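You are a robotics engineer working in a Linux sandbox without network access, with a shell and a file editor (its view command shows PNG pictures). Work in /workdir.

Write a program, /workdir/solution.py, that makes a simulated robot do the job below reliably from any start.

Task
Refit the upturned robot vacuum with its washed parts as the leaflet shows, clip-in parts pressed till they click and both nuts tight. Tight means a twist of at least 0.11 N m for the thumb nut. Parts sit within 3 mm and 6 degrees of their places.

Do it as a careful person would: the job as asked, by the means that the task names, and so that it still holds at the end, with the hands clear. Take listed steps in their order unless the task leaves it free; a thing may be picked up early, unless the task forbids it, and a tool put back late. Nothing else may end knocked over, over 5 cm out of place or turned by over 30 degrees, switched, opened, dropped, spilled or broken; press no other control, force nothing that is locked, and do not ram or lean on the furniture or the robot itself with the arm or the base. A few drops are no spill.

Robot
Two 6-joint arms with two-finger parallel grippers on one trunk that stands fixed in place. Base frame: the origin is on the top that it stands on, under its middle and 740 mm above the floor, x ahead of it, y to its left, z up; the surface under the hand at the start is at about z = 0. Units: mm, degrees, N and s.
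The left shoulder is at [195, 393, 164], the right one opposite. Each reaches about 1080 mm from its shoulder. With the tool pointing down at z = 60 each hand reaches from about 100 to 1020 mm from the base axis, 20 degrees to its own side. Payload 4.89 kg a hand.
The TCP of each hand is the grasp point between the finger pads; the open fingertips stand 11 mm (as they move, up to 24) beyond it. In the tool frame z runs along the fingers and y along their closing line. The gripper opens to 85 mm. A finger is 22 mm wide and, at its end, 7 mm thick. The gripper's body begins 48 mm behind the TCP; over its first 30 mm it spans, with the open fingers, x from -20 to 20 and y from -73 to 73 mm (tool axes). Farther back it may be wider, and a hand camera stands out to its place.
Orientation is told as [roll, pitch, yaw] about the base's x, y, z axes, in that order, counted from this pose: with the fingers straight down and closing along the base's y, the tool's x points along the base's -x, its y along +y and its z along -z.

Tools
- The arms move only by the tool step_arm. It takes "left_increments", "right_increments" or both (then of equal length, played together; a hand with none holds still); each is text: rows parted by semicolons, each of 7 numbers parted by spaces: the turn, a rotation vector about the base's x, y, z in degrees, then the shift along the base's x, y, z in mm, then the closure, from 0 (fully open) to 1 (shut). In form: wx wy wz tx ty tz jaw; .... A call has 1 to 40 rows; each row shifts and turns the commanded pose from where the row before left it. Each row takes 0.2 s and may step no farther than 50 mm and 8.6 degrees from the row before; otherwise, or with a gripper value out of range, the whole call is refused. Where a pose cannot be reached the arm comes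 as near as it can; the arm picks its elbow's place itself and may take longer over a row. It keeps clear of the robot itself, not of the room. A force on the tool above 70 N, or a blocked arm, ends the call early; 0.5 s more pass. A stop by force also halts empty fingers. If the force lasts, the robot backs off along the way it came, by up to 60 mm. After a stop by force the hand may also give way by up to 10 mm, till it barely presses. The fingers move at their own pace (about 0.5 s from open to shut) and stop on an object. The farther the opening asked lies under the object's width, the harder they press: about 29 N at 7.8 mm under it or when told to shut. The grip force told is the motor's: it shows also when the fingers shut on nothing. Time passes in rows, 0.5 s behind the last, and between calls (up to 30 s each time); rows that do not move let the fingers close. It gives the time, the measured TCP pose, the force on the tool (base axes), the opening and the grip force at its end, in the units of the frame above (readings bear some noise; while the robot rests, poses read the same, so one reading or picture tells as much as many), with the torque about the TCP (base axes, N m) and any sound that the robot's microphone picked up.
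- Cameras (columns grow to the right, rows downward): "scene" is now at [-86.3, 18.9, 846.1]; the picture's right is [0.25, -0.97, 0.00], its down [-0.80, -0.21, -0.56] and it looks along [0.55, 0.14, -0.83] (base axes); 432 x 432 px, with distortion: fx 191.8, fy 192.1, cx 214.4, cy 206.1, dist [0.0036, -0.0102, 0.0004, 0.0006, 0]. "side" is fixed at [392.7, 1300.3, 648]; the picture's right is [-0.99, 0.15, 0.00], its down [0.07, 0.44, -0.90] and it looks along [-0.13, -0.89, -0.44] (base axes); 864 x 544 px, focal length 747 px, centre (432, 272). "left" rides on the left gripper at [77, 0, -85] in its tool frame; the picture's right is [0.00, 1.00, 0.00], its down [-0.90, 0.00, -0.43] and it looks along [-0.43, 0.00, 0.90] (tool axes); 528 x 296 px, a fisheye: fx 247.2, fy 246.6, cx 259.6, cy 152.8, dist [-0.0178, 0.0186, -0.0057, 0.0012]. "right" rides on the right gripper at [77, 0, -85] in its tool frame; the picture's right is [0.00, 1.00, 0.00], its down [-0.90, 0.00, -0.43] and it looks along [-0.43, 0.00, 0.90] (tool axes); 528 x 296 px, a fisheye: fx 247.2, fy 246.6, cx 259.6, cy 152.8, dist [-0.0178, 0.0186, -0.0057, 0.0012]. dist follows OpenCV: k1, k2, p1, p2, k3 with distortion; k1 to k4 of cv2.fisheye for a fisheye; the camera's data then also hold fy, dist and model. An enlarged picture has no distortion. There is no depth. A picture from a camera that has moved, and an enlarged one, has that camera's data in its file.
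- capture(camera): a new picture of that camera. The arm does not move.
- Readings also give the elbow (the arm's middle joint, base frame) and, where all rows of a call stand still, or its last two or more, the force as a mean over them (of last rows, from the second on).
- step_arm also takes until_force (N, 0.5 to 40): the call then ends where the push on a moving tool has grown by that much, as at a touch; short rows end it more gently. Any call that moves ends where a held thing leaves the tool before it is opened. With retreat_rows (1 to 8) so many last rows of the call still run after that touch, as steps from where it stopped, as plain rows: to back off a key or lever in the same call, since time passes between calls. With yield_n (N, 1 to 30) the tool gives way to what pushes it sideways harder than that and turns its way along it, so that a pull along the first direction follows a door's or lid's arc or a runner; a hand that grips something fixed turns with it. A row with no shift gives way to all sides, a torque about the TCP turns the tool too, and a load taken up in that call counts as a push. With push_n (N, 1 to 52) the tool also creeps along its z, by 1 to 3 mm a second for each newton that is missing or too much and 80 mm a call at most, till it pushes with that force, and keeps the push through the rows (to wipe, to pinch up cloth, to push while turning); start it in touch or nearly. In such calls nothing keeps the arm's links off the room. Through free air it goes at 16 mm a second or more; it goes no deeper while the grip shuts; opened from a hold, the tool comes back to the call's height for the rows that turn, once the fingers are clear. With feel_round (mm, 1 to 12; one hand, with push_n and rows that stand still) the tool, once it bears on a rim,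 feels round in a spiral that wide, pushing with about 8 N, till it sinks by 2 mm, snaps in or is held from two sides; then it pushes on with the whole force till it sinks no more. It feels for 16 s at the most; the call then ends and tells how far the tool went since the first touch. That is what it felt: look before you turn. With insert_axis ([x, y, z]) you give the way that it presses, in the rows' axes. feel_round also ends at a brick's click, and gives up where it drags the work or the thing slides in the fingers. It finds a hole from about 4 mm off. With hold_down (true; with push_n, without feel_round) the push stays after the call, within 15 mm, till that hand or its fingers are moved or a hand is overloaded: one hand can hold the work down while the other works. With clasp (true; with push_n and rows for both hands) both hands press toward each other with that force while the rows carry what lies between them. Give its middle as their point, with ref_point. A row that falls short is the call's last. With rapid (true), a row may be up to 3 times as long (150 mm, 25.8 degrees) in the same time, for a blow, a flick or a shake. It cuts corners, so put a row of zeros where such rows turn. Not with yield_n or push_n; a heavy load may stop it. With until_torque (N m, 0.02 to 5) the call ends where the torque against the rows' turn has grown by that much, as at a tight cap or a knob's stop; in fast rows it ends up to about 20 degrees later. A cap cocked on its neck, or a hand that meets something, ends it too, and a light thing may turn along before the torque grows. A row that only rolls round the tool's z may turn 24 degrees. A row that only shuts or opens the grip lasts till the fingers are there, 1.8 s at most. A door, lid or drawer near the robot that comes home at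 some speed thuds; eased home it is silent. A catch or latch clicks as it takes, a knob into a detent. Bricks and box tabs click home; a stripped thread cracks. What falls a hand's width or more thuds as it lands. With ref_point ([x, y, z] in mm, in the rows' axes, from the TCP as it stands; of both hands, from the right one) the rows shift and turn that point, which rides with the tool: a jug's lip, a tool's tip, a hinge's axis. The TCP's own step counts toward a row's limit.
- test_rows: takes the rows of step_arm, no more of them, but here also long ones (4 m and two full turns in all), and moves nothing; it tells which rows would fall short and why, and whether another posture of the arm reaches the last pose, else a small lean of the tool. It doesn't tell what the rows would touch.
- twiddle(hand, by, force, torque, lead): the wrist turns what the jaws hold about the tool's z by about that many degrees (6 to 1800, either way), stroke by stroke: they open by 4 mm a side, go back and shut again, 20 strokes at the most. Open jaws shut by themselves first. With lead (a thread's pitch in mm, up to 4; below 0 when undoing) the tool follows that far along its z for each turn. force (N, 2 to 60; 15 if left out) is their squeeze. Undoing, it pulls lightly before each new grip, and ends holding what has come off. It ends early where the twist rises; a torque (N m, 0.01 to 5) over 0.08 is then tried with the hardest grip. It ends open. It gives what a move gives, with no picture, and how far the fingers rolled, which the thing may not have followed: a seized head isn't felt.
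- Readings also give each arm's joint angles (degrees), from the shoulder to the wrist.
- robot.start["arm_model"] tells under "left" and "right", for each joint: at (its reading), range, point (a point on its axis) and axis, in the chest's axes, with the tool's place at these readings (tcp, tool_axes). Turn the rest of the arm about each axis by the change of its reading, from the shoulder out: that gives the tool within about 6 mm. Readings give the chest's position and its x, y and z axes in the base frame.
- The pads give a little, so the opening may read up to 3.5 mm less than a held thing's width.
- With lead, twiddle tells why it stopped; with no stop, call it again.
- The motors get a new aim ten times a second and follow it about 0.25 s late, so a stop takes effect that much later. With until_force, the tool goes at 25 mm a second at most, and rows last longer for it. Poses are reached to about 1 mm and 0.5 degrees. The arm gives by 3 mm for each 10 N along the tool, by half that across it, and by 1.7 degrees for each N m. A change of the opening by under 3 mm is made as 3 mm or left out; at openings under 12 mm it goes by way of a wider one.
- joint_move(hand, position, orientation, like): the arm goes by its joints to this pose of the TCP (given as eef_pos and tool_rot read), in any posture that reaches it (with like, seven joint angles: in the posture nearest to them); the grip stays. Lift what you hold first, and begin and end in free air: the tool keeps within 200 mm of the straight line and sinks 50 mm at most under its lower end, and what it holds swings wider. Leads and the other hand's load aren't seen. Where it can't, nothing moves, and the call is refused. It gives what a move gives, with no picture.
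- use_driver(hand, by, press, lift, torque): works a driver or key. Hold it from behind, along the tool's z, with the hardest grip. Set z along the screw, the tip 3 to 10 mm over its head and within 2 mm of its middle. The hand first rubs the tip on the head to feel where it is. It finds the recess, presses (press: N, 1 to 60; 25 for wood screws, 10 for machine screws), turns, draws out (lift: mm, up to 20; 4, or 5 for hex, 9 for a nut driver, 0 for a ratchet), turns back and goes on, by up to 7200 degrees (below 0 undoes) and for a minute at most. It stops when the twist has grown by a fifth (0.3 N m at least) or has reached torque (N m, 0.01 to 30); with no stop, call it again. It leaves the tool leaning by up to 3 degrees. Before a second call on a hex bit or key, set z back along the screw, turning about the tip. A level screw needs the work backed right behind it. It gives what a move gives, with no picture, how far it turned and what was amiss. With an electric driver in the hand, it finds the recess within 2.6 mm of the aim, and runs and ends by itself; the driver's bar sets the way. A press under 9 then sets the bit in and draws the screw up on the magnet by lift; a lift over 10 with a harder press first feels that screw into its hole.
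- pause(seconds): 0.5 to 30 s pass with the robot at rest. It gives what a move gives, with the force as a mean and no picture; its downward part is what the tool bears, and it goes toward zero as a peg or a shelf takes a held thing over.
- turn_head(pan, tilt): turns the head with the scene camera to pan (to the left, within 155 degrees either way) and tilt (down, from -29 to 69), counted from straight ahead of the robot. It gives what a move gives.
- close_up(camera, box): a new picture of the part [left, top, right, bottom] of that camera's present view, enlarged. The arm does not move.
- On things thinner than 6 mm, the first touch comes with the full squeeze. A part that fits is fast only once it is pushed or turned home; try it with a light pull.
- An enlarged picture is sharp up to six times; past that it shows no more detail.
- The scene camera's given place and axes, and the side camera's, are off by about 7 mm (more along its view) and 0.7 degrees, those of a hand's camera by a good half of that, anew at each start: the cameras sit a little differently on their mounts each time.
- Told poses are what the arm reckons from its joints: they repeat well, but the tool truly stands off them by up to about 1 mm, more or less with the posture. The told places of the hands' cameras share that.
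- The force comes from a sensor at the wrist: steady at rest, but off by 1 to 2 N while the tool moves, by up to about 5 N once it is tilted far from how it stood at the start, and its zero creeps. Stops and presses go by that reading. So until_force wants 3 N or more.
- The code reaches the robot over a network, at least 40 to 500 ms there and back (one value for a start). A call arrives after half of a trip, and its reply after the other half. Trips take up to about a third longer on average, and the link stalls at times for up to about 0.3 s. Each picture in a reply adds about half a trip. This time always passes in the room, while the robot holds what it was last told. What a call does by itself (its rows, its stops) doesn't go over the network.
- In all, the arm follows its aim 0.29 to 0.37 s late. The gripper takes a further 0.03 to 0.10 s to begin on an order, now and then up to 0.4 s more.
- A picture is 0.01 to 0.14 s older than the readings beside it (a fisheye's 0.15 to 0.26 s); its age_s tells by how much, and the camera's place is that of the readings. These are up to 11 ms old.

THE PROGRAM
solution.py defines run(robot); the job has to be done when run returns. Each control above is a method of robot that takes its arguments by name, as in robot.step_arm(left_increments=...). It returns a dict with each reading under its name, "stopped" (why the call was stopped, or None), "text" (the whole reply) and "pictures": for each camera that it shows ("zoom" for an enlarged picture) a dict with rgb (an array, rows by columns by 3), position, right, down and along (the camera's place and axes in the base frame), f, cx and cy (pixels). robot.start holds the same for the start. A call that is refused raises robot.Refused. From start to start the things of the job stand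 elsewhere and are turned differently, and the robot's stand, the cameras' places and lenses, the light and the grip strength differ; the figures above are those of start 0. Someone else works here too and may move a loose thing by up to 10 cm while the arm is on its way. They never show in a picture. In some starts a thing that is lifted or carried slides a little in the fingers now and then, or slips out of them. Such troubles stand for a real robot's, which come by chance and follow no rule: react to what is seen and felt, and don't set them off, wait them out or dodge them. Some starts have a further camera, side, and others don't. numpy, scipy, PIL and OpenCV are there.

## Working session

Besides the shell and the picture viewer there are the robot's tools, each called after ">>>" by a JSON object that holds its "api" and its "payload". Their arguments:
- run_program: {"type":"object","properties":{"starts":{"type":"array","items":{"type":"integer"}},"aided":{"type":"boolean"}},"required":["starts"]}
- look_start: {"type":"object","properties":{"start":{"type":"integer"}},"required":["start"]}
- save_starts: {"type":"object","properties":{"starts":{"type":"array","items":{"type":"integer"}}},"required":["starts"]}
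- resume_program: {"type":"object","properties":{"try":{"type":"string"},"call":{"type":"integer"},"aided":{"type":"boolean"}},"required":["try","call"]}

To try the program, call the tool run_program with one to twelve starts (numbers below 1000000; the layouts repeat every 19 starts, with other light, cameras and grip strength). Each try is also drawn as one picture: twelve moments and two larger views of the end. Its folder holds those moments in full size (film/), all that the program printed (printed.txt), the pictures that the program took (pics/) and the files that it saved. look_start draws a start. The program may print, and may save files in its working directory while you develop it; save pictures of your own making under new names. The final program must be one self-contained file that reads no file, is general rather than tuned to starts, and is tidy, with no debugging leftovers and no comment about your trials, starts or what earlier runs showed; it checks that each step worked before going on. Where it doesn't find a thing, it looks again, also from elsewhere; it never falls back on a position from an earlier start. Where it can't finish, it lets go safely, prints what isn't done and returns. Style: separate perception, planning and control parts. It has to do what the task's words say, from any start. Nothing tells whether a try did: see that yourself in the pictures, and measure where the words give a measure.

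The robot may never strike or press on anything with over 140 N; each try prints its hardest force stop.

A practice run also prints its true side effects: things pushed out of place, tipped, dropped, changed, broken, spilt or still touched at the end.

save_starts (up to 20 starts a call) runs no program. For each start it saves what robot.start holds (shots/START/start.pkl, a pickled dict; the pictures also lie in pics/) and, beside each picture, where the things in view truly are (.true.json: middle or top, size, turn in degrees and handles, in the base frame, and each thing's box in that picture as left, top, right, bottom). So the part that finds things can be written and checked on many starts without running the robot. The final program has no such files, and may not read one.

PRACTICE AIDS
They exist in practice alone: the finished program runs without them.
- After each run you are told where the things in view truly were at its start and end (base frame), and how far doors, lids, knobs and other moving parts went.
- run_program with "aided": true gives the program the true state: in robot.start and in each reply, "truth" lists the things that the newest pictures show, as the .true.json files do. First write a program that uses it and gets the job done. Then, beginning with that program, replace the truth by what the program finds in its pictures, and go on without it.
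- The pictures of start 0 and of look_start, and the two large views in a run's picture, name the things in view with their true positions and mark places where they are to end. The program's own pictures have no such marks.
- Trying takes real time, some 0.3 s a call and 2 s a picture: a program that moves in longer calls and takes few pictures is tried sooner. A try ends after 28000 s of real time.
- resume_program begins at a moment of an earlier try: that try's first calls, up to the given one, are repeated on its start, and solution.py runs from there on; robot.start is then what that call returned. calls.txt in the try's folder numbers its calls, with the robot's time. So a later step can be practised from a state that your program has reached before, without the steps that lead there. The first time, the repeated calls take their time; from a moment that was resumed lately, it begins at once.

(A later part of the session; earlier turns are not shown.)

```bash
cd /workdir && ls && md5sum solution.py solution_v9.py && ls runs/047_start119 && tail -30 runs/047_start119/calls.txt && cat runs/047_start119/printed.txt
```

```text
body.py
build.py
core.py
core_old.py
dbg.py
dev.py
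e1.py
e2.py
e3.py
e4.py
e5.py
e6.py
e7.py
ed.py
ex1.py
ex10.py
ex11.py
ex12.py
ex2.py
ex3.py
ex4.py
ex5.py
ex6.py
ex7.py
ex8.py
ex9.py
fake
fitall.py
fitkind.py
fitparts.py
fitstud.py
fitvac.py
fitvac2.py
floors.py
geo.py
hooks.py
lib0.py
m.png
mkresume.py
mont.py
mount0.pkl
pics
resume.py
rimfit.py
run1.py
run_drop.py
run_drop2.py
run_drop3.py
run_drop4.py
runs
shots
solution.py
solution_v8.py
solution_v9.py
src
src_v1
src_v2
src_v3
src_v4
src_v5
src_v6
src_v7
src_v8
src_v9
start0
stats.py
steps.py
t_bias.py
t_brush.py
t_cal.py
t_col.py
t_cov.py
t_crowd.py
t_cup.py
t_fk.py
t_held.py
t_lean.py
t_moves.py
t_search.py
t_stray.py
t_tone.py
t_touch.py
t_tray.py
t_tray2.py
t_zone.py
tab.py
tab2.py
vac.pkl
vac2.pkl
9fa0947ed20e754d0577950470dbf829  solution.py
9fa0947ed20e754d0577950470dbf829  solution_v9.py
calls.txt
film
film.png
pics
printed.txt
solution.py
632 1730.5 s step_arm
633 1730.7 s close_up
634 1734.6 s step_arm
635 1734.7 s test_rows
636 1740.5 s step_arm
637 1740.7 s close_up
638 1742.1 s close_up
639 1753.9 s test_rows
640 1758.3 s step_arm
641 1758.5 s close_up
642 1760.0 s close_up
643 1774.9 s test_rows
644 1777.8 s step_arm
645 1778.0 s close_up
646 1781.4 s test_rows
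647 1786.2 s step_arm
648 1786.3 s close_up
649 1790.5 s test_rows
650 1795.4 s step_arm
651 1795.6 s close_up
652 1799.3 s test_rows
653 1804.3 s step_arm
654 1804.5 s close_up
655 1808.2 s test_rows
656 1813.2 s step_arm
657 1813.3 s close_up
658 1816.8 s test_rows
659 1821.8 s step_arm
660 1821.9 s close_up
661 1830.5 s step_arm
Stopped because the orange roller is not to be seen. Not fitted: orange roller, roller guard, drive module, drive module, dust cup, pleated filter, foam filter, dust lid, castor, side brush, side brush, thumb nut, thumb nut, mop disc, mop disc, mop pad, mop pad.
```

```bash
cd /workdir && wc -l src/*.py && cat src/60_job.py
```

```text
  230 src/10_geometry.py
  219 src/20_models.py
  299 src/30_perception.py
  221 src/40_planning.py
  218 src/50_control.py
  228 src/55_scout.py
  377 src/60_job.py
 1792 total
# ======================================================================================
# The job
# ======================================================================================

TOUCH, PRESS = 6, 38        # forces to feel for a seat and to press a clip home
TIGHT, PITCH = 0.16, 1.25   # a thumb nut's twist in N m, and its thread
NUDGES = ((0, 0), (0, 0), (0, 0.8), (0, -0.8), (0.8, 0), (-0.8, 0),     # of one aim at a seat after another
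          (0.9, 0.9), (-0.9, -0.9), (0.9, -0.9), (-0.9, 0.9))
ATTEMPTS = 6


class Job:
    def __init__(self, robot):
        self.troubles = (Setback, robot.Refused)
        self.crew = Crew(robot)
        self.scout = Scout(self.crew)
        self.turn_to_next()

    def turn_to_next(self):
        self.home = None        # where the present part lay on its tray
        self.leads = []         # where to look for it first
        self.failed = []        # the tool's poses in grips on it that failed
        self.resting = None     # its seat, while it may be in its guide
        self.clicks = 0         # heard before it went in
        self.scout.wary = False

    @property
    def hand(self):
        return self.crew.active

    @property
    def load(self):
        return self.hand.load

    def call(self, side):
        hand = self.crew.call(side)
        if hand.mount is None:
            self.scout.calibrate()
        return hand

    # ---- taking

    def reach_for(self, kind, pose):
        """The easiest grasp of the part that the hand reaches."""
        for grasp in grip_choices(kind, pose, self.failed, self.scout.vacuum):
            tool = grasp.tool
            way = self.hand.route(backed(tool, LOOKOUT)) + [tool, raised(tool, CLEAR - pose[2, 3])]
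            if has_room(tool, self.hand.side, self.scout.vacuum) and self.hand.can_go(way, grasp.touch.width + 10):
                return grasp
        return None

    def drag_closer(self, kind, pose):
        """Draws a flat part out from beside the left arm's foot till it can be gripped."""
        hand = self.hand
        pose = max(symmetries(kind, pose), key=lambda p: p[:2, 0] @ (p[:2, 3] - FEET["left"]))
        distance = next((d for d in (25, 40, 58) if self.reach_for(kind, pose @ shift(d - 6))), 62)
        pull = shift(*distance * pose[:3, 0])
        for tool in dragging_choices(kind, pose):
            if hand.can_go(hand.route(raised(tool, 50)) + [raised(tool, -3), pull @ tool], 14):
                hand.opening = 14
                hand.travel(raised(tool, 50))
                if hand.feel([(raised(tool, 8), 5), (raised(tool, -6), 1)], 3):
                    hand.play([raised(hand.aim, -2.5)] * 2)
                    hand.slide(pull @ hand.aim)
                inward = shift(*50 * unit(FEET[hand.side] - hand.aim[:2, 3]))
                hand.go(raised(hand.aim, 50), inward @ raised(hand.aim, 100), stride=15)
                return pull @ pose
        return pose

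    def plan_take(self, kind, pose):
        for side in sides_by_ease(pose[:3, 3]):
            self.call(side)
            grasp = self.reach_for(kind, pose)
            if not grasp and kind is COVER and side == "right" and tilt(pose) < 4:
                grasp = self.reach_for(kind, self.drag_closer(kind, pose))
            if grasp:
                return grasp
        raise Setback(f"no hand reaches the {kind.name}")

    def grip(self, kind, grasp):
        """Goes down round the part, shuts the fingers and lifts it a little, if they hold it."""
        hand, tool, width = self.hand, grasp.tool, grasp.touch.width
        hand.opening = width + 10
        hand.feel([(backed(tool, 55), 5), (backed(tool, 6), 5), (tool, 3), (tool, 1)], 5)
        if self.height_over(tool) < (3.5 if grasp.touch is kind.grip else 8):
            hand.spread(width - (14 if kind.soft else 9))
            if hand.gripping and -(16 if kind.soft else 3) < hand.width - width < 2.5:
                hand.load = self.scout.check_grip(kind, grasp)
            if hand.load and not hand.feel([(backed(tool, 20), 5)], 12):
                return
            hand.load = None
            hand.spread(width + 10)
        self.failed.append(tool)
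        self.scout.wary = True
        hand.go(backed(hand.aim, LOOKOUT - self.height_over(tool)), stride=15)

    def approach(self, kind, pose):
        """Looks at the part from over its grip. If it lies as was thought, grips it; else returns how it lies."""
        grasp = self.plan_take(kind, pose)
        hand, width = self.hand, grasp.touch.width
        hand.opening = max(width + 12, 60)
        hand.travel(backed(grasp.tool, LOOKOUT))
        fit = self.scout.spot(kind, grasp.part)
        if fit is None:
            return None
        planned = grasp.part
        grasp.part = turned_like(kind, level(fit.pose) if tilt(fit.pose) < 4 else fit.pose, planned)
        if np.abs(difference(planned, grasp.part)).max() < 15:
            if self.home is None:
                upright = shift(*planned[:2, 3], TRAY) @ spin(Z, heading(planned))
                self.home = upright if tilt(planned) > 4 else grasp.part
            if hand.can_go([backed(grasp.tool, 55), grasp.tool], width + 10):
                self.grip(kind, grasp)
        return grasp.part

    def is_fit_to_place(self, load):
        """A part that had fallen over is first stood up, unless it cannot stand."""
        slant = load.kind.slant
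        return load.touch is load.kind.grip or (slant and LEANS[0] - 5 < lean_of(invert(load.held)) < slant)

    def take(self, kind):
        self.scout.wary |= kind in self.scout.spills        # of two alike, the one that fell may be left till last
        pose = None
        for _ in range(10):
            if pose is None:
                pose = self.leads.pop(0) if self.leads else self.scout.rough_place(kind)
            failures = len(self.failed)
            pose = self.approach(kind, pose)
            if self.load and not self.is_fit_to_place(self.load):
                self.put_back()
                pose = None
            if self.load:
                return
            if len(self.failed) > failures and len(self.failed) % 3 == 0:
                break
        raise Setback(f"the {kind.name} could not be gripped")

    # ---- placing

    def reach_with_load(self, goals):
        """The first of these poses of the load that the hand reaches."""
        load = self.load
        for goal in goals:
            way = self.hand.route(hovering(load.kind, goal, load.held)) + [goal @ invert(load.held)]
            if has_room(way[-1], self.hand.side, self.scout.vacuum) and self.hand.can_go(way):
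                return goal
        return None

    def line_up(self, seat):
        """Carries the load over its seat and looks at both. Returns the pose that it is to end in."""
        hand, load, scout = self.hand, self.load, self.scout
        for _ in range(3):
            goal = self.reach_with_load(seat_choices(load.kind, scout.vacuum @ shift(*seat), load.held))
            if goal is None:
                raise Setback(f"the {hand.side} hand does not reach the seat of the {load.kind.name}")
            on_vacuum = invert(scout.vacuum) @ goal
            hand.travel(hovering(load.kind, goal, load.held))
            if scout.check_load(load).support < 0.55:
                raise Setback(f"the {load.kind.name} does not show in the fingers")
            if scout.anchor(seat, load).support > 0.55:
                return scout.vacuum @ on_vacuum
            scout.find_vacuum()
        raise Setback("the vacuum does not show below the hand")

    def height_over(self, tool):
        return self.hand.pose[2, 3] - tool[2, 3]

    def lower(self, goal):
        """Lowers the load into its seat, as far as the fingers can go. Tells whether it is in its guide."""
        hand, kind = self.hand, self.load.kind
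        tool, depth = goal @ invert(self.load.held), kind.entry - goal[2, 3]
        above = raised(tool, depth + 6)
        if hand.feel([(above, 5), (above, 1), (above, 1)], TOUCH):
            return False
        hand.trim(0.4, 0.4)
        short = kind.floor + 0.7 - lowest_tip(tool, hand.width)
        end = short if short > 1 else -4
        legs = [(max(depth - 5, end), 1.5), (max(min(4, depth - 5), end), 3), (end, 1.5)]
        touched = hand.feel([(raised(tool, height), stride) for height, stride in legs], 3.5 if kind.soft else TOUCH)
        if (kind.clips or kind is NUT) and touched and self.height_over(tool) > kind.guided:
            hand.feel_round()
        if kind.clips and kind is not GUARD and short <= 1 and self.height_over(tool) < kind.guided:
            hand.press(PRESS, self.height_over(tool) + 2)
        return hand.clicks > self.clicks or self.height_over(tool) < kind.guided

    def put_in(self, seat):
        hand, load = self.hand, self.load
        for nudge in NUDGES:
            self.resting, self.clicks = self.line_up(seat), hand.clicks
            if self.lower(shift(*nudge) @ self.resting):
                return
            self.resting = None
            hand.rise(15)
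            if load.has_shifted:
                break
        raise Setback(f"the {load.kind.name} does not go in")

    def let_go(self, touch):
        self.hand.load = None
        self.hand.spread(touch.width + 6)
        self.hand.rise(30)

    def put_back(self):
        """Stands the load on a tray where it or another part has lain, to be gripped afresh."""
        hand, load = self.hand, self.load
        self.scout.check_load(load)
        handy = sorted(self.scout.vacated, key=lambda place: remoteness(place, hand.side))
        for place in sorted([self.home] + handy[:3], key=lambda place: abs(place[2, 3] - TRAY) > 2):
            goal = self.reach_with_load(rest_choices(load.kind, load.shape, place, load.held))
            if goal is not None:
                tool = goal @ invert(load.held)
                hand.travel(hovering(load.kind, goal, load.held))
                hand.feel([(raised(tool, 70), 5), (raised(tool, 12), 5), (raised(tool, -6), 1.5)], 3.5)
                if self.height_over(tool) < 20:
                    self.let_go(load.touch)
                    self.home, self.leads = place, [goal if tilt(goal) > 60 else place]
                hand.retreat()
            if not self.load:
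                return

    # ---- making fast

    def hover_over(self, kind, touch, pose, height):
        """Brings the fingertips to that height over their place on a part. Returns the tool's pose there."""
        hand = self.hand
        for tool in (grasp.tool for grasp in tool_choices(kind, touch, pose)):
            if hand.can_go(hand.route(raised(tool, height)) + [tool], touch.width):
                hand.opening = touch.width
                hand.travel(raised(tool, height))
                return tool
        raise Setback(f"the {hand.side} hand does not reach the seat of the {kind.name}")

    def push_home(self, kind, force):
        """Pushes on a part in its guide with the fingertips. Returns how high it then stands over its seat."""
        hand = self.hand
        tool = self.hover_over(kind, kind.push, self.resting, max(kind.guided + 10, 25))
        hand.feel([(raised(tool, 8), 4), (raised(tool, -6), 1.5)], min(force, TOUCH))
        if force > TOUCH and -4 < self.height_over(tool) < kind.guided + 3:
            hand.press(force, self.height_over(tool) + 4)
        height = self.height_over(tool)
        hand.rise(30)
        return height

    def screw_down(self):
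        """Tells whether the nut came tight. The fingertips sink with it, and are kept off the brush below."""
        hand = self.hand
        for _ in range(6):
            if not hand.gripping:
                hand.rise(max(self.resting[2, 3] + 7 - lowest_tip(hand.pose, NUT.grip.width), 0))
            stopped = hand.twiddle(TIGHT, PITCH)
            if stopped:
                return "torque" in stopped
        return False

    def tighten(self):
        """Screws down the nut that stands on its stud."""
        hand, load = self.hand, self.load
        if load and self.height_over(self.resting @ invert(load.held)) < NUT.guided / 2:
            load.gripped = load.held = load.held @ OVERTURNED
            raise Setback("the thumb nut is upside down and slides along its stud")
        if not load:
            height = self.push_home(NUT, TOUCH)
            if not -3 < height < NUT.guided + 1:
                self.resting = None
                raise Setback("the thumb nut is not on its stud")
            tool = self.hover_over(NUT, Touch(NUT.grip.tip, 0, 33), raised(self.resting, height), 30)
            hand.feel([(tool, 3)], TOUCH)
        hand.load = None
        tight = self.screw_down()
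        self.let_go(NUT.grip)
        if not tight or abs(self.push_home(NUT, TOUCH)) > 2.5:
            raise Setback("the thumb nut is not tight")

    def press_in(self, kind):
        """Presses a clip-in part till it clicks."""
        for force in (PRESS, 40, 40):
            if self.hand.clicks == self.clicks:
                self.push_home(kind, force)
        if self.hand.clicks == self.clicks:
            self.resting, self.leads = None, [self.resting]
            raise Setback(f"the {kind.name} does not click")

    def settle(self, kind):
        """Makes sure by touch and by sight that a part which only lies in its seat is home."""
        height = self.push_home(kind, 3.5 if kind.soft else TOUCH)
        if height > 2:
            height = self.push_home(kind, 20)
        self.hand.opening = 70
        self.hand.rise(30, 35)
        fit = self.scout.check_seat(kind, self.resting)
        felt = height < 2.5 and (fit.colour > 0.3 if kind.soft else height > -2.5)      # fingertips sink into foam
        if not felt or fit.support < 0.4 or np.abs(difference(self.resting, fit.pose)).max() > 3:
            self.resting, self.leads = None, [fit.pose] if fit.support > 0.6 else []
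            raise Setback(f"the {kind.name} is not in its seat")

    def secure(self, kind):
        if kind is NUT:
            return self.tighten()
        if self.load:
            self.let_go(self.load.touch)
        return self.press_in(kind) if kind.clips else self.settle(kind)

    # ---- the whole

    def recover(self):
        """Lifts the hand clear after a setback, and frees it of its load."""
        hand, scout = self.hand, self.scout
        scout.wary = True
        if self.load and not hand.gripping:
            over_vacuum = np.linalg.norm(hand.pose[:2, 3] - scout.vacuum[:2, 3]) < RADIUS
            below = shift(*hand.pose[:2, 3], TOP if over_vacuum else TRAY) @ spin(Z, heading(self.home))
            just_lifted = np.linalg.norm(hand.pose[:2, 3] - self.home[:2, 3]) < 100
            self.leads = [self.home, below] if just_lifted else [below, self.home]
            scout.spills[self.load.kind] = list(self.leads)
            hand.load, self.resting, scout.overviews = None, None, {}
        if not self.load:
            hand.spread(hand.width + 8)
        if self.failed and not self.leads:
            self.leads = [self.home]
        hand.retreat()
        if self.load:
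            self.resting = None
            self.put_back()

    def persist(self, step, *arguments):
        trouble = None
        for _ in range(ATTEMPTS):
            try:
                if trouble:
                    self.recover()
                return step(*arguments)
            except self.troubles as setback:
                trouble = setback
        raise Setback(trouble)

    def begin(self):
        self.scout.survey("left")
        self.crew.call("right")
        self.scout.survey("right")
        self.scout.find_vacuum()
        self.call("right")

    def fit(self, kind, seat):
        """Takes up the work on a part from where it stands."""
        if self.resting is None:
            if not self.load:
                self.take(kind)
            self.put_in(seat)
        self.secure(kind)
        self.scout.note_fitted(kind, seat, self.home)
        self.turn_to_next()

    def withdraw(self):
        """Sets down what is still held, and takes the hand clear."""
        hand = self.hand
        if self.load:
            hand.feel([(raised(hand.aim, self.load.hang - hand.aim[2, 3] - 5), 4)], 3.5)
            self.let_go(self.load.touch)
        hand.retreat()
        hand.travel(Crew.READY[hand.side])


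def run(robot):
    job = Job(robot)
    try:
        job.persist(job.begin)
        for kind, seat in LEAFLET:
            job.persist(job.fit, kind, seat)
    except Setback as trouble:
        undone = ", ".join(kind.name for kind, _ in LEAFLET[len(job.scout.fitted):])
        print(f"Stopped because {trouble}. Not fitted: {undone}.")
    try:
        if job.load:
            job.persist(job.recover)
        job.persist(job.withdraw)
    except Setback as trouble:
        print(f"The hands are not clear: {trouble}.")
```

```bash
cd /workdir && cat src/20_models.py src/55_scout.py
```

```text
# ======================================================================================
# The vacuum, its parts and the leaflet's order
# ======================================================================================

TRAY, TOP, LEDGE = 4.3, 66.0, 62.0      # heights of a tray's floor, the vacuum's underside and its ledges
RADIUS, TRAY_SIZE = 151.9, np.array([356, 268])     # of the vacuum, and of a tray's rim
ORIGIN = (0, 0, 0)

# Colours as logarithms against the grey of the bench: brightness, red over green, blue over green.
BLACK, DARK, WHITE, PALE = (-0.92, 0.03, 0.01), (-0.78, 0.02, 0.03), (0.15, 0.07, 0.0), (0.25, 0.05, -0.05)
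BLUE, NAVY, TEAL = (-0.1, -0.12, 0.4), (-0.45, -0.5, 0.42), (-0.6, -0.9, -0.05)
GREEN, YELLOW, ORANGE = (-0.4, -0.7, -0.55), (-0.35, 0.12, -1.2), (-0.35, 0.6, -0.8)
RED, SLATE, SHADED_SLATE = (-0.65, 1.2, -0.3), (-0.05, -0.1, 0.08), (-0.8, -0.13, 0.11)


def grid(xs, ys, z):
    return [(x, y, z) for x in xs for y in ys]


def wreath(radius, z, count=8):
    angles = np.linspace(0, 2 * np.pi, count, endpoint=False)
    return np.c_[radius * np.cos(angles), radius * np.sin(angles), np.full(count, z)]


def vacuum_shape():
    shape = Shape().circle(TOP * Z, Z, RADIUS, weight=0.4)
    shape.rim(-94, 0, TOP, 55.4, 115.4).rim(-94, 0, LEDGE, 45.4, 105.4)
    shape.rim(78, 0, TOP, 49.4, 85.4).rim(78, 0, LEDGE, 37.4, 71.4)
    shape.rim(0, 0, TOP, 93.4, 153.4).rim(127, 0, TOP, 11, 11)
    for k in (1, -1):
        shape.rim(21 * k, 0, LEDGE, 30.2, 129.4).rim(0, 112 * k, TOP, 77.4, 35.4)
        shape.rim(-79, 97 * k, TOP, 11, 11).rim(122.2, 35 * k, TOP + 0.3, 11.7, 18)
        shape.drum((89, 89 * k, 0), Z, 4, TOP, 91, (0.4, 0))
    return shape


def tray_shape():
    return Shape().rim(0, 0, 14, *TRAY_SIZE)


def battery_shape():
    shape = Shape().box(0, 0, 36, 70, 0, 35.5).box(0, 0, 6, 28, 34.5, 48, foot=0)
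    return shape.paint(BLUE, grid((-12, 12), (-28, -20, 20, 28), 35.5))


def cover_shape():
    return Shape().box(0, 0, 48, 84, 0, 16).paint(DARK, grid((-18, 0, 18), (-35, -18, 0, 18, 35), 16))


def roller_shape(colour):
    shape = Shape().drum((0, 0, 14.2), Y, 14.15, -58, 58, (0.7, 0.7)).drum((0, 0, 14.2), Y, 7.7, -64, 64, (0.7, 0.7))
    return shape.paint(colour, grid((-5, 5), (-46, -23, 0, 23, 46), 26))


def guard_shape():
    shape = Shape()
    for k in (1, -1):
        shape.box(42 * k, 0, 8, 152, 0, 13.5).box(0, 72 * k, 92, 8, 0, 13.5)
    return shape.paint(TEAL, grid((-42, 42), (-55, -20, 20, 55), 13.5) + grid((-25, 25), (-72, 72), 13.5))


def drive_shape():
    shape = Shape().box(0, 0, 76, 34, 0, 27.3)
    shape.drum((0, 0, 25.2), Y, 26.3, -7, 7, (0.3, 0.3), 0.3).drum((0, 0, 25.2), Y, 16, -9.1, 9.1, (1, 1), 0)
    return shape.paint(DARK, grid((-32, 32), (-12, 0, 12), 27.3) + [(0, 0, 51)])


def cup_shape():
    shape = Shape().box(0, 0, 44, 104, 0, 36.8).rim(0, 0, 36.8, 38.4, 98.4)
    shape.box(0, 0, 38, 6, 35.4, 53.6, foot=0).paint(SLATE, grid((-12, 0, 12), (0,), 53.6))
    return shape.paint(SHADED_SLATE, grid((-10, 10), (-40, -20, 20, 40), 36.8))


def filter_shape(colour, size=(36, 44)):
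    return Shape().box(0, 0, *size, 0, 48.5).paint(colour, grid((-12, 0, 12), (-19.5, 19.5), 48.5))


def lid_shape():
    return Shape().box(0, 0, 54, 114, 0, 19.5).paint(RED, grid((-22, 22), (-48, -16, 16, 48), 19.5))


def castor_shape():
    shape = Shape().drum(ORIGIN, Z, 14, 16.2, 27, (0.7, 0.7)).ball((0, 0, 29.2), 10.8)
    return shape.paint(WHITE, wreath(4, 39.6)).paint(BLACK, wreath(12.7, 27))


def brush_shape():
    shape = Shape().drum(ORIGIN, Z, 13, 0, 14.5).circle(14.5 * Z, Z, 4.7, out=-1)
    for angle in (0, 120, 240):
        arm = spin(Z, angle)
        for k in (1, -1):
            shape.line(*carry(arm, np.array([[22, 2 * k, 3], [36, 4 * k, 3]])), Z, Z)
        shape.paint(BLACK, carry(arm, np.array([[28, 0, 3], [33, 0, 3]])))
    return shape.paint(ORANGE, wreath(9, 14.5))


def nut_shape():
    shape = Shape().drum(ORIGIN, Z, 12.55, 0, 12, (0.7, 1)).circle(12 * Z, Z, 4.4, out=-1, weight=0.7)
    return shape.paint(BLACK, np.vstack([wreath(8, 12), wreath(1, 12, 3)]))


def disc_shape():
    shape = Shape().drum(ORIGIN, Z, 26, 17.25, 25.25, (0.7, 1)).drum(ORIGIN, Z, 9, 25.25, 31.7, (0.3, 0.3), 0.3)
    return shape.paint(WHITE, wreath(20, 25.25))


def pad_shape():
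    shape = Shape().drum(ORIGIN, Z, 27, 4, 8.5, (1, 1)).drum(ORIGIN, Z, 24, 0, 11.6, (0, 0.3), 0)
    return shape.circle(11.6 * Z, Z, 9.8, out=-1).paint(NAVY, wreath(18, 12))


def hand_shape(opening):
    """The fingers, in the tool's frame."""
    shape, half, tip = Shape(), opening / 2, fingertip(opening)
    for k in (1, -1):
        shape.block((-11, k * half, tip - 38), (11, k * (half + 7), tip))
        shape.block((-11, k * (half + 5), tip - 38), (11, k * (half + 14), tip - 9))
        shape.block((-14, k * (half + 5), -50), (14, k * (half + 26), tip - 30))
        shape.block((-20, 0, -80), (20, k * 73, tip - 52))
    return shape


def fingertip(opening):
    """How far the fingertips stand beyond the TCP."""
    return np.interp(opening, (0, 10, 25, 40, 55, 70, 85), (24.1, 24.3, 23.8, 22.7, 20.1, 16.5, 11.0))


@dataclass(frozen=True)
class Touch:
    """Where the fingertips go on a part."""
    tip: tuple          # in the part's frame
    turn: float         # of the closing line, from the part's y
    width: float        # between the pads


@dataclass(frozen=True, eq=False)
class Kind:
    name: str
    shape: Shape
    period: float           # the turn that brings the part onto itself; 0 if it is round
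    grip: Touch
    push: Touch             # to press it home after letting go
    guided: float           # within this height over its seat the part is in its guide
    entry: float = TOP      # height of its foot when it meets its guide
    floor: float = TOP      # the fingertips stay above this
    clips: bool = False
    soft: bool = False
    leans: tuple = (0, 15, 30)
    turns: tuple = (0, 90, -90)     # of a round part's grip at its seat
    clamps: tuple = ()              # grips on it once it has fallen over
    proof: float = 0.45             # the quality at which a fit in a close view is believed
    slant: float = 0                # the tool may lean this far at the seat of a part that cannot be stood up

    def squeezed(self, touch, width):
        """Its shape between pads that stand this far apart."""
        return filter_shape(YELLOW, (width, 44) if touch.turn else (36, width)) if self.soft else self.shape

    @property
    def falls(self):
        """Turns by which it may lean on something or lie on its side."""
        most = dict.fromkeys((0, 90) if self.period else (0,), 30) | {touch.turn: 180 for touch in self.clamps}
        return [spin(X if turn else Y, angle) for turn in most for angle in range(15, most[turn] + 1, 15)]


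BATTERY = Kind("battery pack", battery_shape(), 180, Touch((0, 0, 37), 90, 6), Touch((0, 0, 35.5), 90, 14),
               guided=28, floor=55, clamps=(Touch((0, 0, 20), 0, 70),))
COVER = Kind("battery cover", cover_shape(), 180, Touch((0, 0, 5), 90, 48), Touch((0, 0, 16), 0, 20),
             guided=3.3, clips=True, proof=0.62)
GREEN_ROLLER, ORANGE_ROLLER = (
    Kind(name, roller_shape(colour), 180, Touch((0, 0, 9), 90, 28), Touch((0, 0, 28.3), 0, 30),
         guided=6.4, entry=LEDGE, floor=LEDGE)
    for name, colour in (("green roller", GREEN), ("orange roller", ORANGE)))
GUARD = Kind("roller guard", guard_shape(), 180, Touch((0, 72, 4), 0, 8), Touch((0, 0, 13.5), 90, 77),
             guided=2.5, clips=True)
DRIVE = Kind("drive module", drive_shape(), 180, Touch((0, 0, 28.8), 0, 18), Touch((0, 0, 27.3), 0, 22),
             guided=22, clips=True, clamps=(Touch((0, 0, 17), 90, 76),))
CUP = Kind("dust cup", cup_shape(), 180, Touch((0, 0, 38.3), 0, 6), Touch((0, 0, 53.6), 0, 0),
           guided=28, floor=55, clamps=(Touch((0, 0, 51), 0, 6),))
PLEATED, FOAM = (
    Kind(name, filter_shape(colour), 180, Touch((0, 0, 29), 90, 36), Touch((0, 0, 48.5), 0, 8),
         guided=24, entry=77.5, soft=soft, clamps=(Touch((0, 0, 26), 90, 36), Touch((0, 0, 26), 0, 44)))
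    for name, colour, soft in (("pleated filter", PALE, False), ("foam filter", YELLOW, True)))
LID = Kind("dust lid", lid_shape(), 180, Touch((0, 0, 5), 90, 54), Touch((0, 0, 19.5), 90, 32),
           guided=6, clips=True)
CASTOR = Kind("castor", castor_shape(), 0, Touch((0, 0, 18.4), 0, 28), Touch((0, 0, 40), 0, 0),
              guided=10, clips=True, leans=(0,), clamps=(Touch((0, 0, 24), 0, 28),), slant=105)
BRUSH = Kind("side brush", brush_shape(), 120, Touch((0, 0, 6.5), 0, 26), Touch((0, 0, 14.5), 0, 12),
             guided=18, entry=92, leans=(0,))
NUT = Kind("thumb nut", nut_shape(), 0, Touch((0, 0, 2.5), 0, 25), Touch((0, 0, 12), 0, 10),
           guided=9, entry=92, leans=(0,), clamps=(Touch((0, 0, 9), 0, 25),))
DISC = Kind("mop disc", disc_shape(), 0, Touch((0, 0, 26.3), 0, 18), Touch((0, 0, 25.25), 0, 24),
            guided=10, clips=True, leans=(0,), clamps=(Touch((0, 0, 25.5), 0, 52),), slant=45)
PAD = Kind("mop pad", pad_shape(), 0, Touch((0, 0, 2), 0, 54), Touch((0, 0, 11.6), 90, 28),
           guided=3, entry=82, leans=(0,), turns=(90, -90))

OVERTURNED = shift(z=12) @ spin(X, 180)     # a nut looks the same this way up, but its thread does not take

LEAFLET = (     # each part with its seat in the vacuum's frame
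    (BATTERY, (78, 0, 24)),
    (COVER, (78, 0, LEDGE)),
    (GREEN_ROLLER, (-21, 0, 48.5)),
    (ORANGE_ROLLER, (21, 0, 48.5)),
    (GUARD, (0, 0, LEDGE)),
    (DRIVE, (0, -112, 39.4)),
    (DRIVE, (0, 112, 39.4)),
    (CUP, (-94, 0, 24)),
    (PLEATED, (-94, -26, 27)),
    (FOAM, (-94, 26, 27)),
    (LID, (-94, 0, LEDGE)),
    (CASTOR, (127, 0, 49.6)),
    (BRUSH, (89, -89, TOP)),
    (BRUSH, (89, 89, TOP)),
    (NUT, (89, -89, 80.5)),
    (NUT, (89, 89, 80.5)),
    (DISC, (-79, -97, 48.75)),
    (DISC, (-79, 97, 48.75)),
    (PAD, (-79, -97, 74)),
    (PAD, (-79, 97, 74)),
)
# ======================================================================================
# Looking round: where to take pictures, and what they have shown so far
# ======================================================================================

MIDDLE = np.array([340, 70, 0])     # of the bench before the robot
ZONES = {"left": np.array([350, 380, TRAY]), "right": np.array([350, -250, TRAY])}      # either side of it
OUTLOOKS = ((55 * X, 370), (-60 * X, 270), (130 * X, 270))      # over a zone: where to look, and from how far


@dataclass
class Load:
    """A part in the fingers. Its poses are given in the tool's frame."""
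    kind: Kind
    touch: Touch
    shape: Shape
    gripped: np.ndarray     # as the fingers shut
    support: float          # how well it showed then
    held: np.ndarray        # when last seen
    hang: float             # how far it reaches below the TCP

    @property
    def has_shifted(self):
        return np.abs(difference(self.gripped, self.held)).max() > 2.5


class Scout:
    def __init__(self, crew):
        self.crew = crew
        self.vacuum, self.trays = None, {}
        self.fitted, self.vacated = [], []      # the parts with their seats, and where they lay before
        self.overviews, self.visited, self.followed = {}, [], []
        self.wary = False       # whether the present part may have fallen over
        self.spills = {}        # for each kind of part that was dropped, where to look for it once more

    @property
    def hand(self):
        return self.crew.active

    @property
    def body(self):
        """The vacuum's shape with what has been fitted so far."""
        shape = vacuum_shape()
        for kind, seat in self.fitted:
            shape.add(kind.shape, np.array(seat), TOP + 0.5, 0.3)
        return shape

    def note_fitted(self, kind, seat, home):
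        """The overviews still show the part where it lay, so it is masked in them."""
        self.fitted.append((kind, seat))
        self.vacated.append(home)
        for view in self.overviews.values():
            view.blockers.append((kind.shape, home))

    def overlook(self, point, distance, span, postures=((0, 20), (0, 0), (90, 0), (-90, 0), (90, -15), (45, 0))):
        """A picture of the point from the first of the yaws and leans that the hand reaches."""
        for yaw, lean in postures:
            pose = self.hand.gaze(point, distance, yaw, lean)
            farther = shift(*15 * unit(pose[:3, 3] - (*FEET[self.hand.side], 0))) @ pose
            if self.hand.can_go(self.hand.route(pose) + [farther]):
                self.hand.travel(pose)
                return self.hand.look(point, span)
        return None

    # ---- the vacuum

    def find_vacuum(self):
        for distance, offset in ((330, 0 * Y), (380, 60 * Y + 6 * Z), (380, -60 * Y - 6 * Z)):
            view = self.overlook(MIDDLE + offset + TOP * Z, distance, 320)
            fits = search(view, self.body, 360, MIDDLE + offset, 160, 1) if view else []
            if fits and fits[0].support > 0.5:
                self.vacuum = raised(level(fits[0].pose), -fits[0].pose[2, 3])
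                return fits[0]
        raise Setback("the vacuum is not to be seen")

    def calibrate(self):
        """Measures how the hand's camera sits, by looking at the vacuum from all round."""
        body, views, poses = self.body, [], []
        for yaw, lean, distance in ((-80, 0, 190), (-60, 25, 240), (0, 25, 170), (60, 25, 240), (80, 0, 190)):
            view = self.overlook(carry(self.vacuum, TOP * Z), distance, 130, [(yaw, lean)])
            fits = [refine(view, body, rough.pose, np.array([20, 20, 20, 1, 1, 5]))
                    for height in (range(-12, 13, 4) if view else ())
                    for rough in search(view, body, 0, np.r_[self.vacuum[:2, 3], height], 25, 1, heading(self.vacuum))]
            fit = max(fits, key=lambda fit: fit.support, default=NOTHING)
            if fit.support > 0.65:
                views.append(view)
                poses.append(fit.pose)
        if len(views) >= 3:
            mount, vacuum, strays = calibrate(views, poses, body)
            if strays < 1.5:
                self.hand.mount, self.vacuum = mount, vacuum
                return
        self.find_vacuum()
        raise Setback(f"the {self.hand.side} camera's views of the vacuum disagree")

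    def anchor(self, seat, load=None):
        """Finds the vacuum anew in a picture of a seat below the hand."""
        view = self.hand.look(carry(self.vacuum, np.array([*seat[:2], TOP + 25])), 115)
        if load:
            view.blockers.append((load.shape, self.hand.pose @ load.held))
        fit = refine(view, self.body, self.vacuum, np.array([20, 20, 0.5, 0.05, 0.05, 5]))
        if fit.support > 0.55:
            self.vacuum = level(fit.pose)
        return fit

    # ---- loose parts

    def survey(self, side, outlook=OUTLOOKS[0]):
        point, distance = ZONES[side] + outlook[0], outlook[1]
        self.hand.opening = WIDEST
        view = self.overlook(point, distance, 0.86 * distance)
        if view is None:
            self.crew.call(side).opening = WIDEST
            view = self.overlook(point, distance, 0.86 * distance)
        if view:
            self.overviews[side] = view
            self.visited = [point for point in self.visited if np.abs(point - ZONES[side]).max() > 240]
        if view and side not in self.trays:
            fits = search(view, tray_shape(), 180, ZONES[side] - TRAY * Z, 100, 1)
            self.trays.update((side, fit.pose) for fit in fits if fit.quality > 0.72)

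    def floor_under(self, point):
        """The height of what bears a part there: the vacuum, a tray, or the bench beside both trays."""
        beside = sum(any(np.abs(carry(invert(tray), point)[:2]) > TRAY_SIZE / 2 + 5) for tray in self.trays.values())
        return point[2] if point[2] > 20 else 0 if beside == len(ZONES) else TRAY

    def is_loose(self, kind, fit):
        """Whether it lies on the vacuum unfitted, or else clear of it and of the leaflet that stands behind it."""
        place = kind.shape.footing(fit.pose)
        x, y, z = place - self.vacuum[:3, 3]
        fitted = any(other is kind and np.linalg.norm(carry(self.vacuum, np.array(seat)) - place) < 25
                     for other, seat in self.fitted)
        return (np.hypot(x, y) > 160) == (z < 20) and (x < 180 or abs(y) > 230) and not fitted

    def promise(self, kind, fit):
        """What a fit in an overview is worth: nothing if visited since, and less each time that it was followed."""
        place = fit.pose[:3, 3]
        if any(np.linalg.norm(point - place) < 28 for point in self.visited) or not self.is_loose(kind, fit):
            return 0
        return fit.quality * 0.8 ** sum(other is kind and np.linalg.norm(point - place) < 20
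                                        for other, point in self.followed)

    def remembered(self, kind):
        """The greatest promise that the overviews hold for the part, and its fit."""
        fits = [fit for side, view in self.overviews.items()
                for fit in search(view, kind.shape, kind.period, ZONES[side], 200)]
        return max(((self.promise(kind, fit), fit) for fit in fits), key=itemgetter(0), default=(0, NOTHING))

    def rough_place(self, kind):
        promise, fit = self.remembered(kind)
        for outlook, side in product(OUTLOOKS, ZONES):
            if promise < 0.48:
                self.survey(side, outlook)
                promise, fit = max((promise, fit), self.remembered(kind), key=itemgetter(0))
        if promise < 0.55 and self.spills.get(kind):
            return self.spills[kind].pop(0)
        if promise < 0.3:
            raise Setback(f"the {kind.name} is not to be seen")
        self.followed.append((kind, fit.pose[:3, 3]))
        return fit.pose

    def sightings(self, view, kind, centre, reach):
        """Credible fits of the part in a close view. Lying on its side, it has to show better than upright."""
        floors = {self.floor_under(point) for point in centre + grid((-reach, 0, reach), (-reach, 0, reach), 0)}
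        fits = [fit for floor in floors
                for fit in search(view, kind.shape, kind.period, np.r_[centre[:2], floor], reach)
                if fit.support > 0.68 and abs(self.floor_under(fit.pose[:3, 3]) - floor) < 3]
        if kind is BRUSH:       # one edge of a tuft may be taken for the other
            fits = [fit_seated(view, kind.shape, fit.pose, (-12, 0, 12)) for fit in fits]
        if self.wary and not any(fit.support > 0.93 for fit in fits):
            fits += [fit for fallen in kind.falls
                     for fit in search(view, kind.shape, 360, centre, reach, 3, fallen=fallen)
                     if fit.support > 0.77 and fit.amount > 28 and tilt(fit.pose) > 4
                     and kind.shape.footing(fit.pose)[2] > min(centre[2], TRAY) - 5.5]
        return [fit for fit in fits if fit.quality > kind.proof and self.is_loose(kind, fit)]

    def spot(self, kind, pose):
        """Looks for the part where it is expected, then in all that the camera sees from here."""
        def merit(fit):
            lies_as_before = tilt(pose) > 4 and tilt(invert(pose) @ fit.pose) < 15
            return fit.merit * (1.1 if lies_as_before else 1)

        self.visited.append(pose[:3, 3])
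        centre = kind.shape.footing(pose)
        centre[2] = self.floor_under(centre)
        near, fits = 40 if self.wary else 25, []
        for span, reach in ((kind.shape.radius + near + 15, near), (220, 130)):
            if not any(fit.support > 0.85 or not self.wary for fit in fits):
                fits += self.sightings(self.hand.look(centre + 15 * Z, span), kind, centre, reach)
        return max(fits, key=merit, default=None)

    # ---- parts in the fingers

    def look_at_fingers(self, kind, pose):
        return self.hand.look(carry(pose, kind.grip.tip[2] / 2 * Z), kind.shape.radius + 18)

    def check_grip(self, kind, grasp):
        """The load, if the part shows between the shut fingers much as expected; a fallen one may be hidden."""
        hand = self.hand
        expected, shape = centred(hand.pose, grasp), kind.squeezed(grasp.touch, hand.width)
        spreads = np.array([2, 2, 0.4, 0.1, 0.1, 1]) if tilt(grasp.part) < 1 else np.full(6, 2.0)
        fit = refine(self.look_at_fingers(kind, expected), shape, expected, spreads, reaches=FINE)
        if fit.support < 0.55:
            if grasp.touch is kind.grip:
                return None
            fit = Fit(expected, 0.7, 0)
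        held = invert(hand.pose) @ fit.pose
        return Load(kind, grasp.touch, shape, held, fit.support, held, hand.pose[2, 3] - shape.footing(expected)[2])

    def check_load(self, load):
        """Compares the part in the fingers with how it looked at first, and notes where it has slid to."""
        tool, pinch = self.hand.pose, self.hand.pinch
        expected = tool @ load.gripped
        view = self.look_at_fingers(load.kind, expected)
        fit = fit_slid(view, load.shape, expected, pinch)
        if fit.support < load.support - 0.12:
            fit = max(fit, fit_swung(view, load.shape, expected, pinch),
                      key=lambda other: other.support + 0.1 * (other is fit))
        change = difference(expected, fit.pose)
        load.held = invert(tool) @ stepped(expected, change / 2 if np.abs(change).max() < 1.0 else change)
        return fit

    def check_seat(self, kind, pose):
        """Fits the part near this pose on the vacuum. A brush may have swivelled on its stud."""
        view = self.hand.look(pose[:3, 3] * [1, 1, 0] + TOP * Z, kind.shape.radius + 35)
        sunk = kind.floor - 10 if kind.floor < LEDGE else TOP + 0.5
        shape = Shape().add(kind.shape, np.zeros(3), sunk - pose[2, 3], 1.0)
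        shape.spots = kind.shape.spots
        return fit_seated(view, shape, pose, range(-60, 60, 5) if kind is BRUSH else (0,))
```

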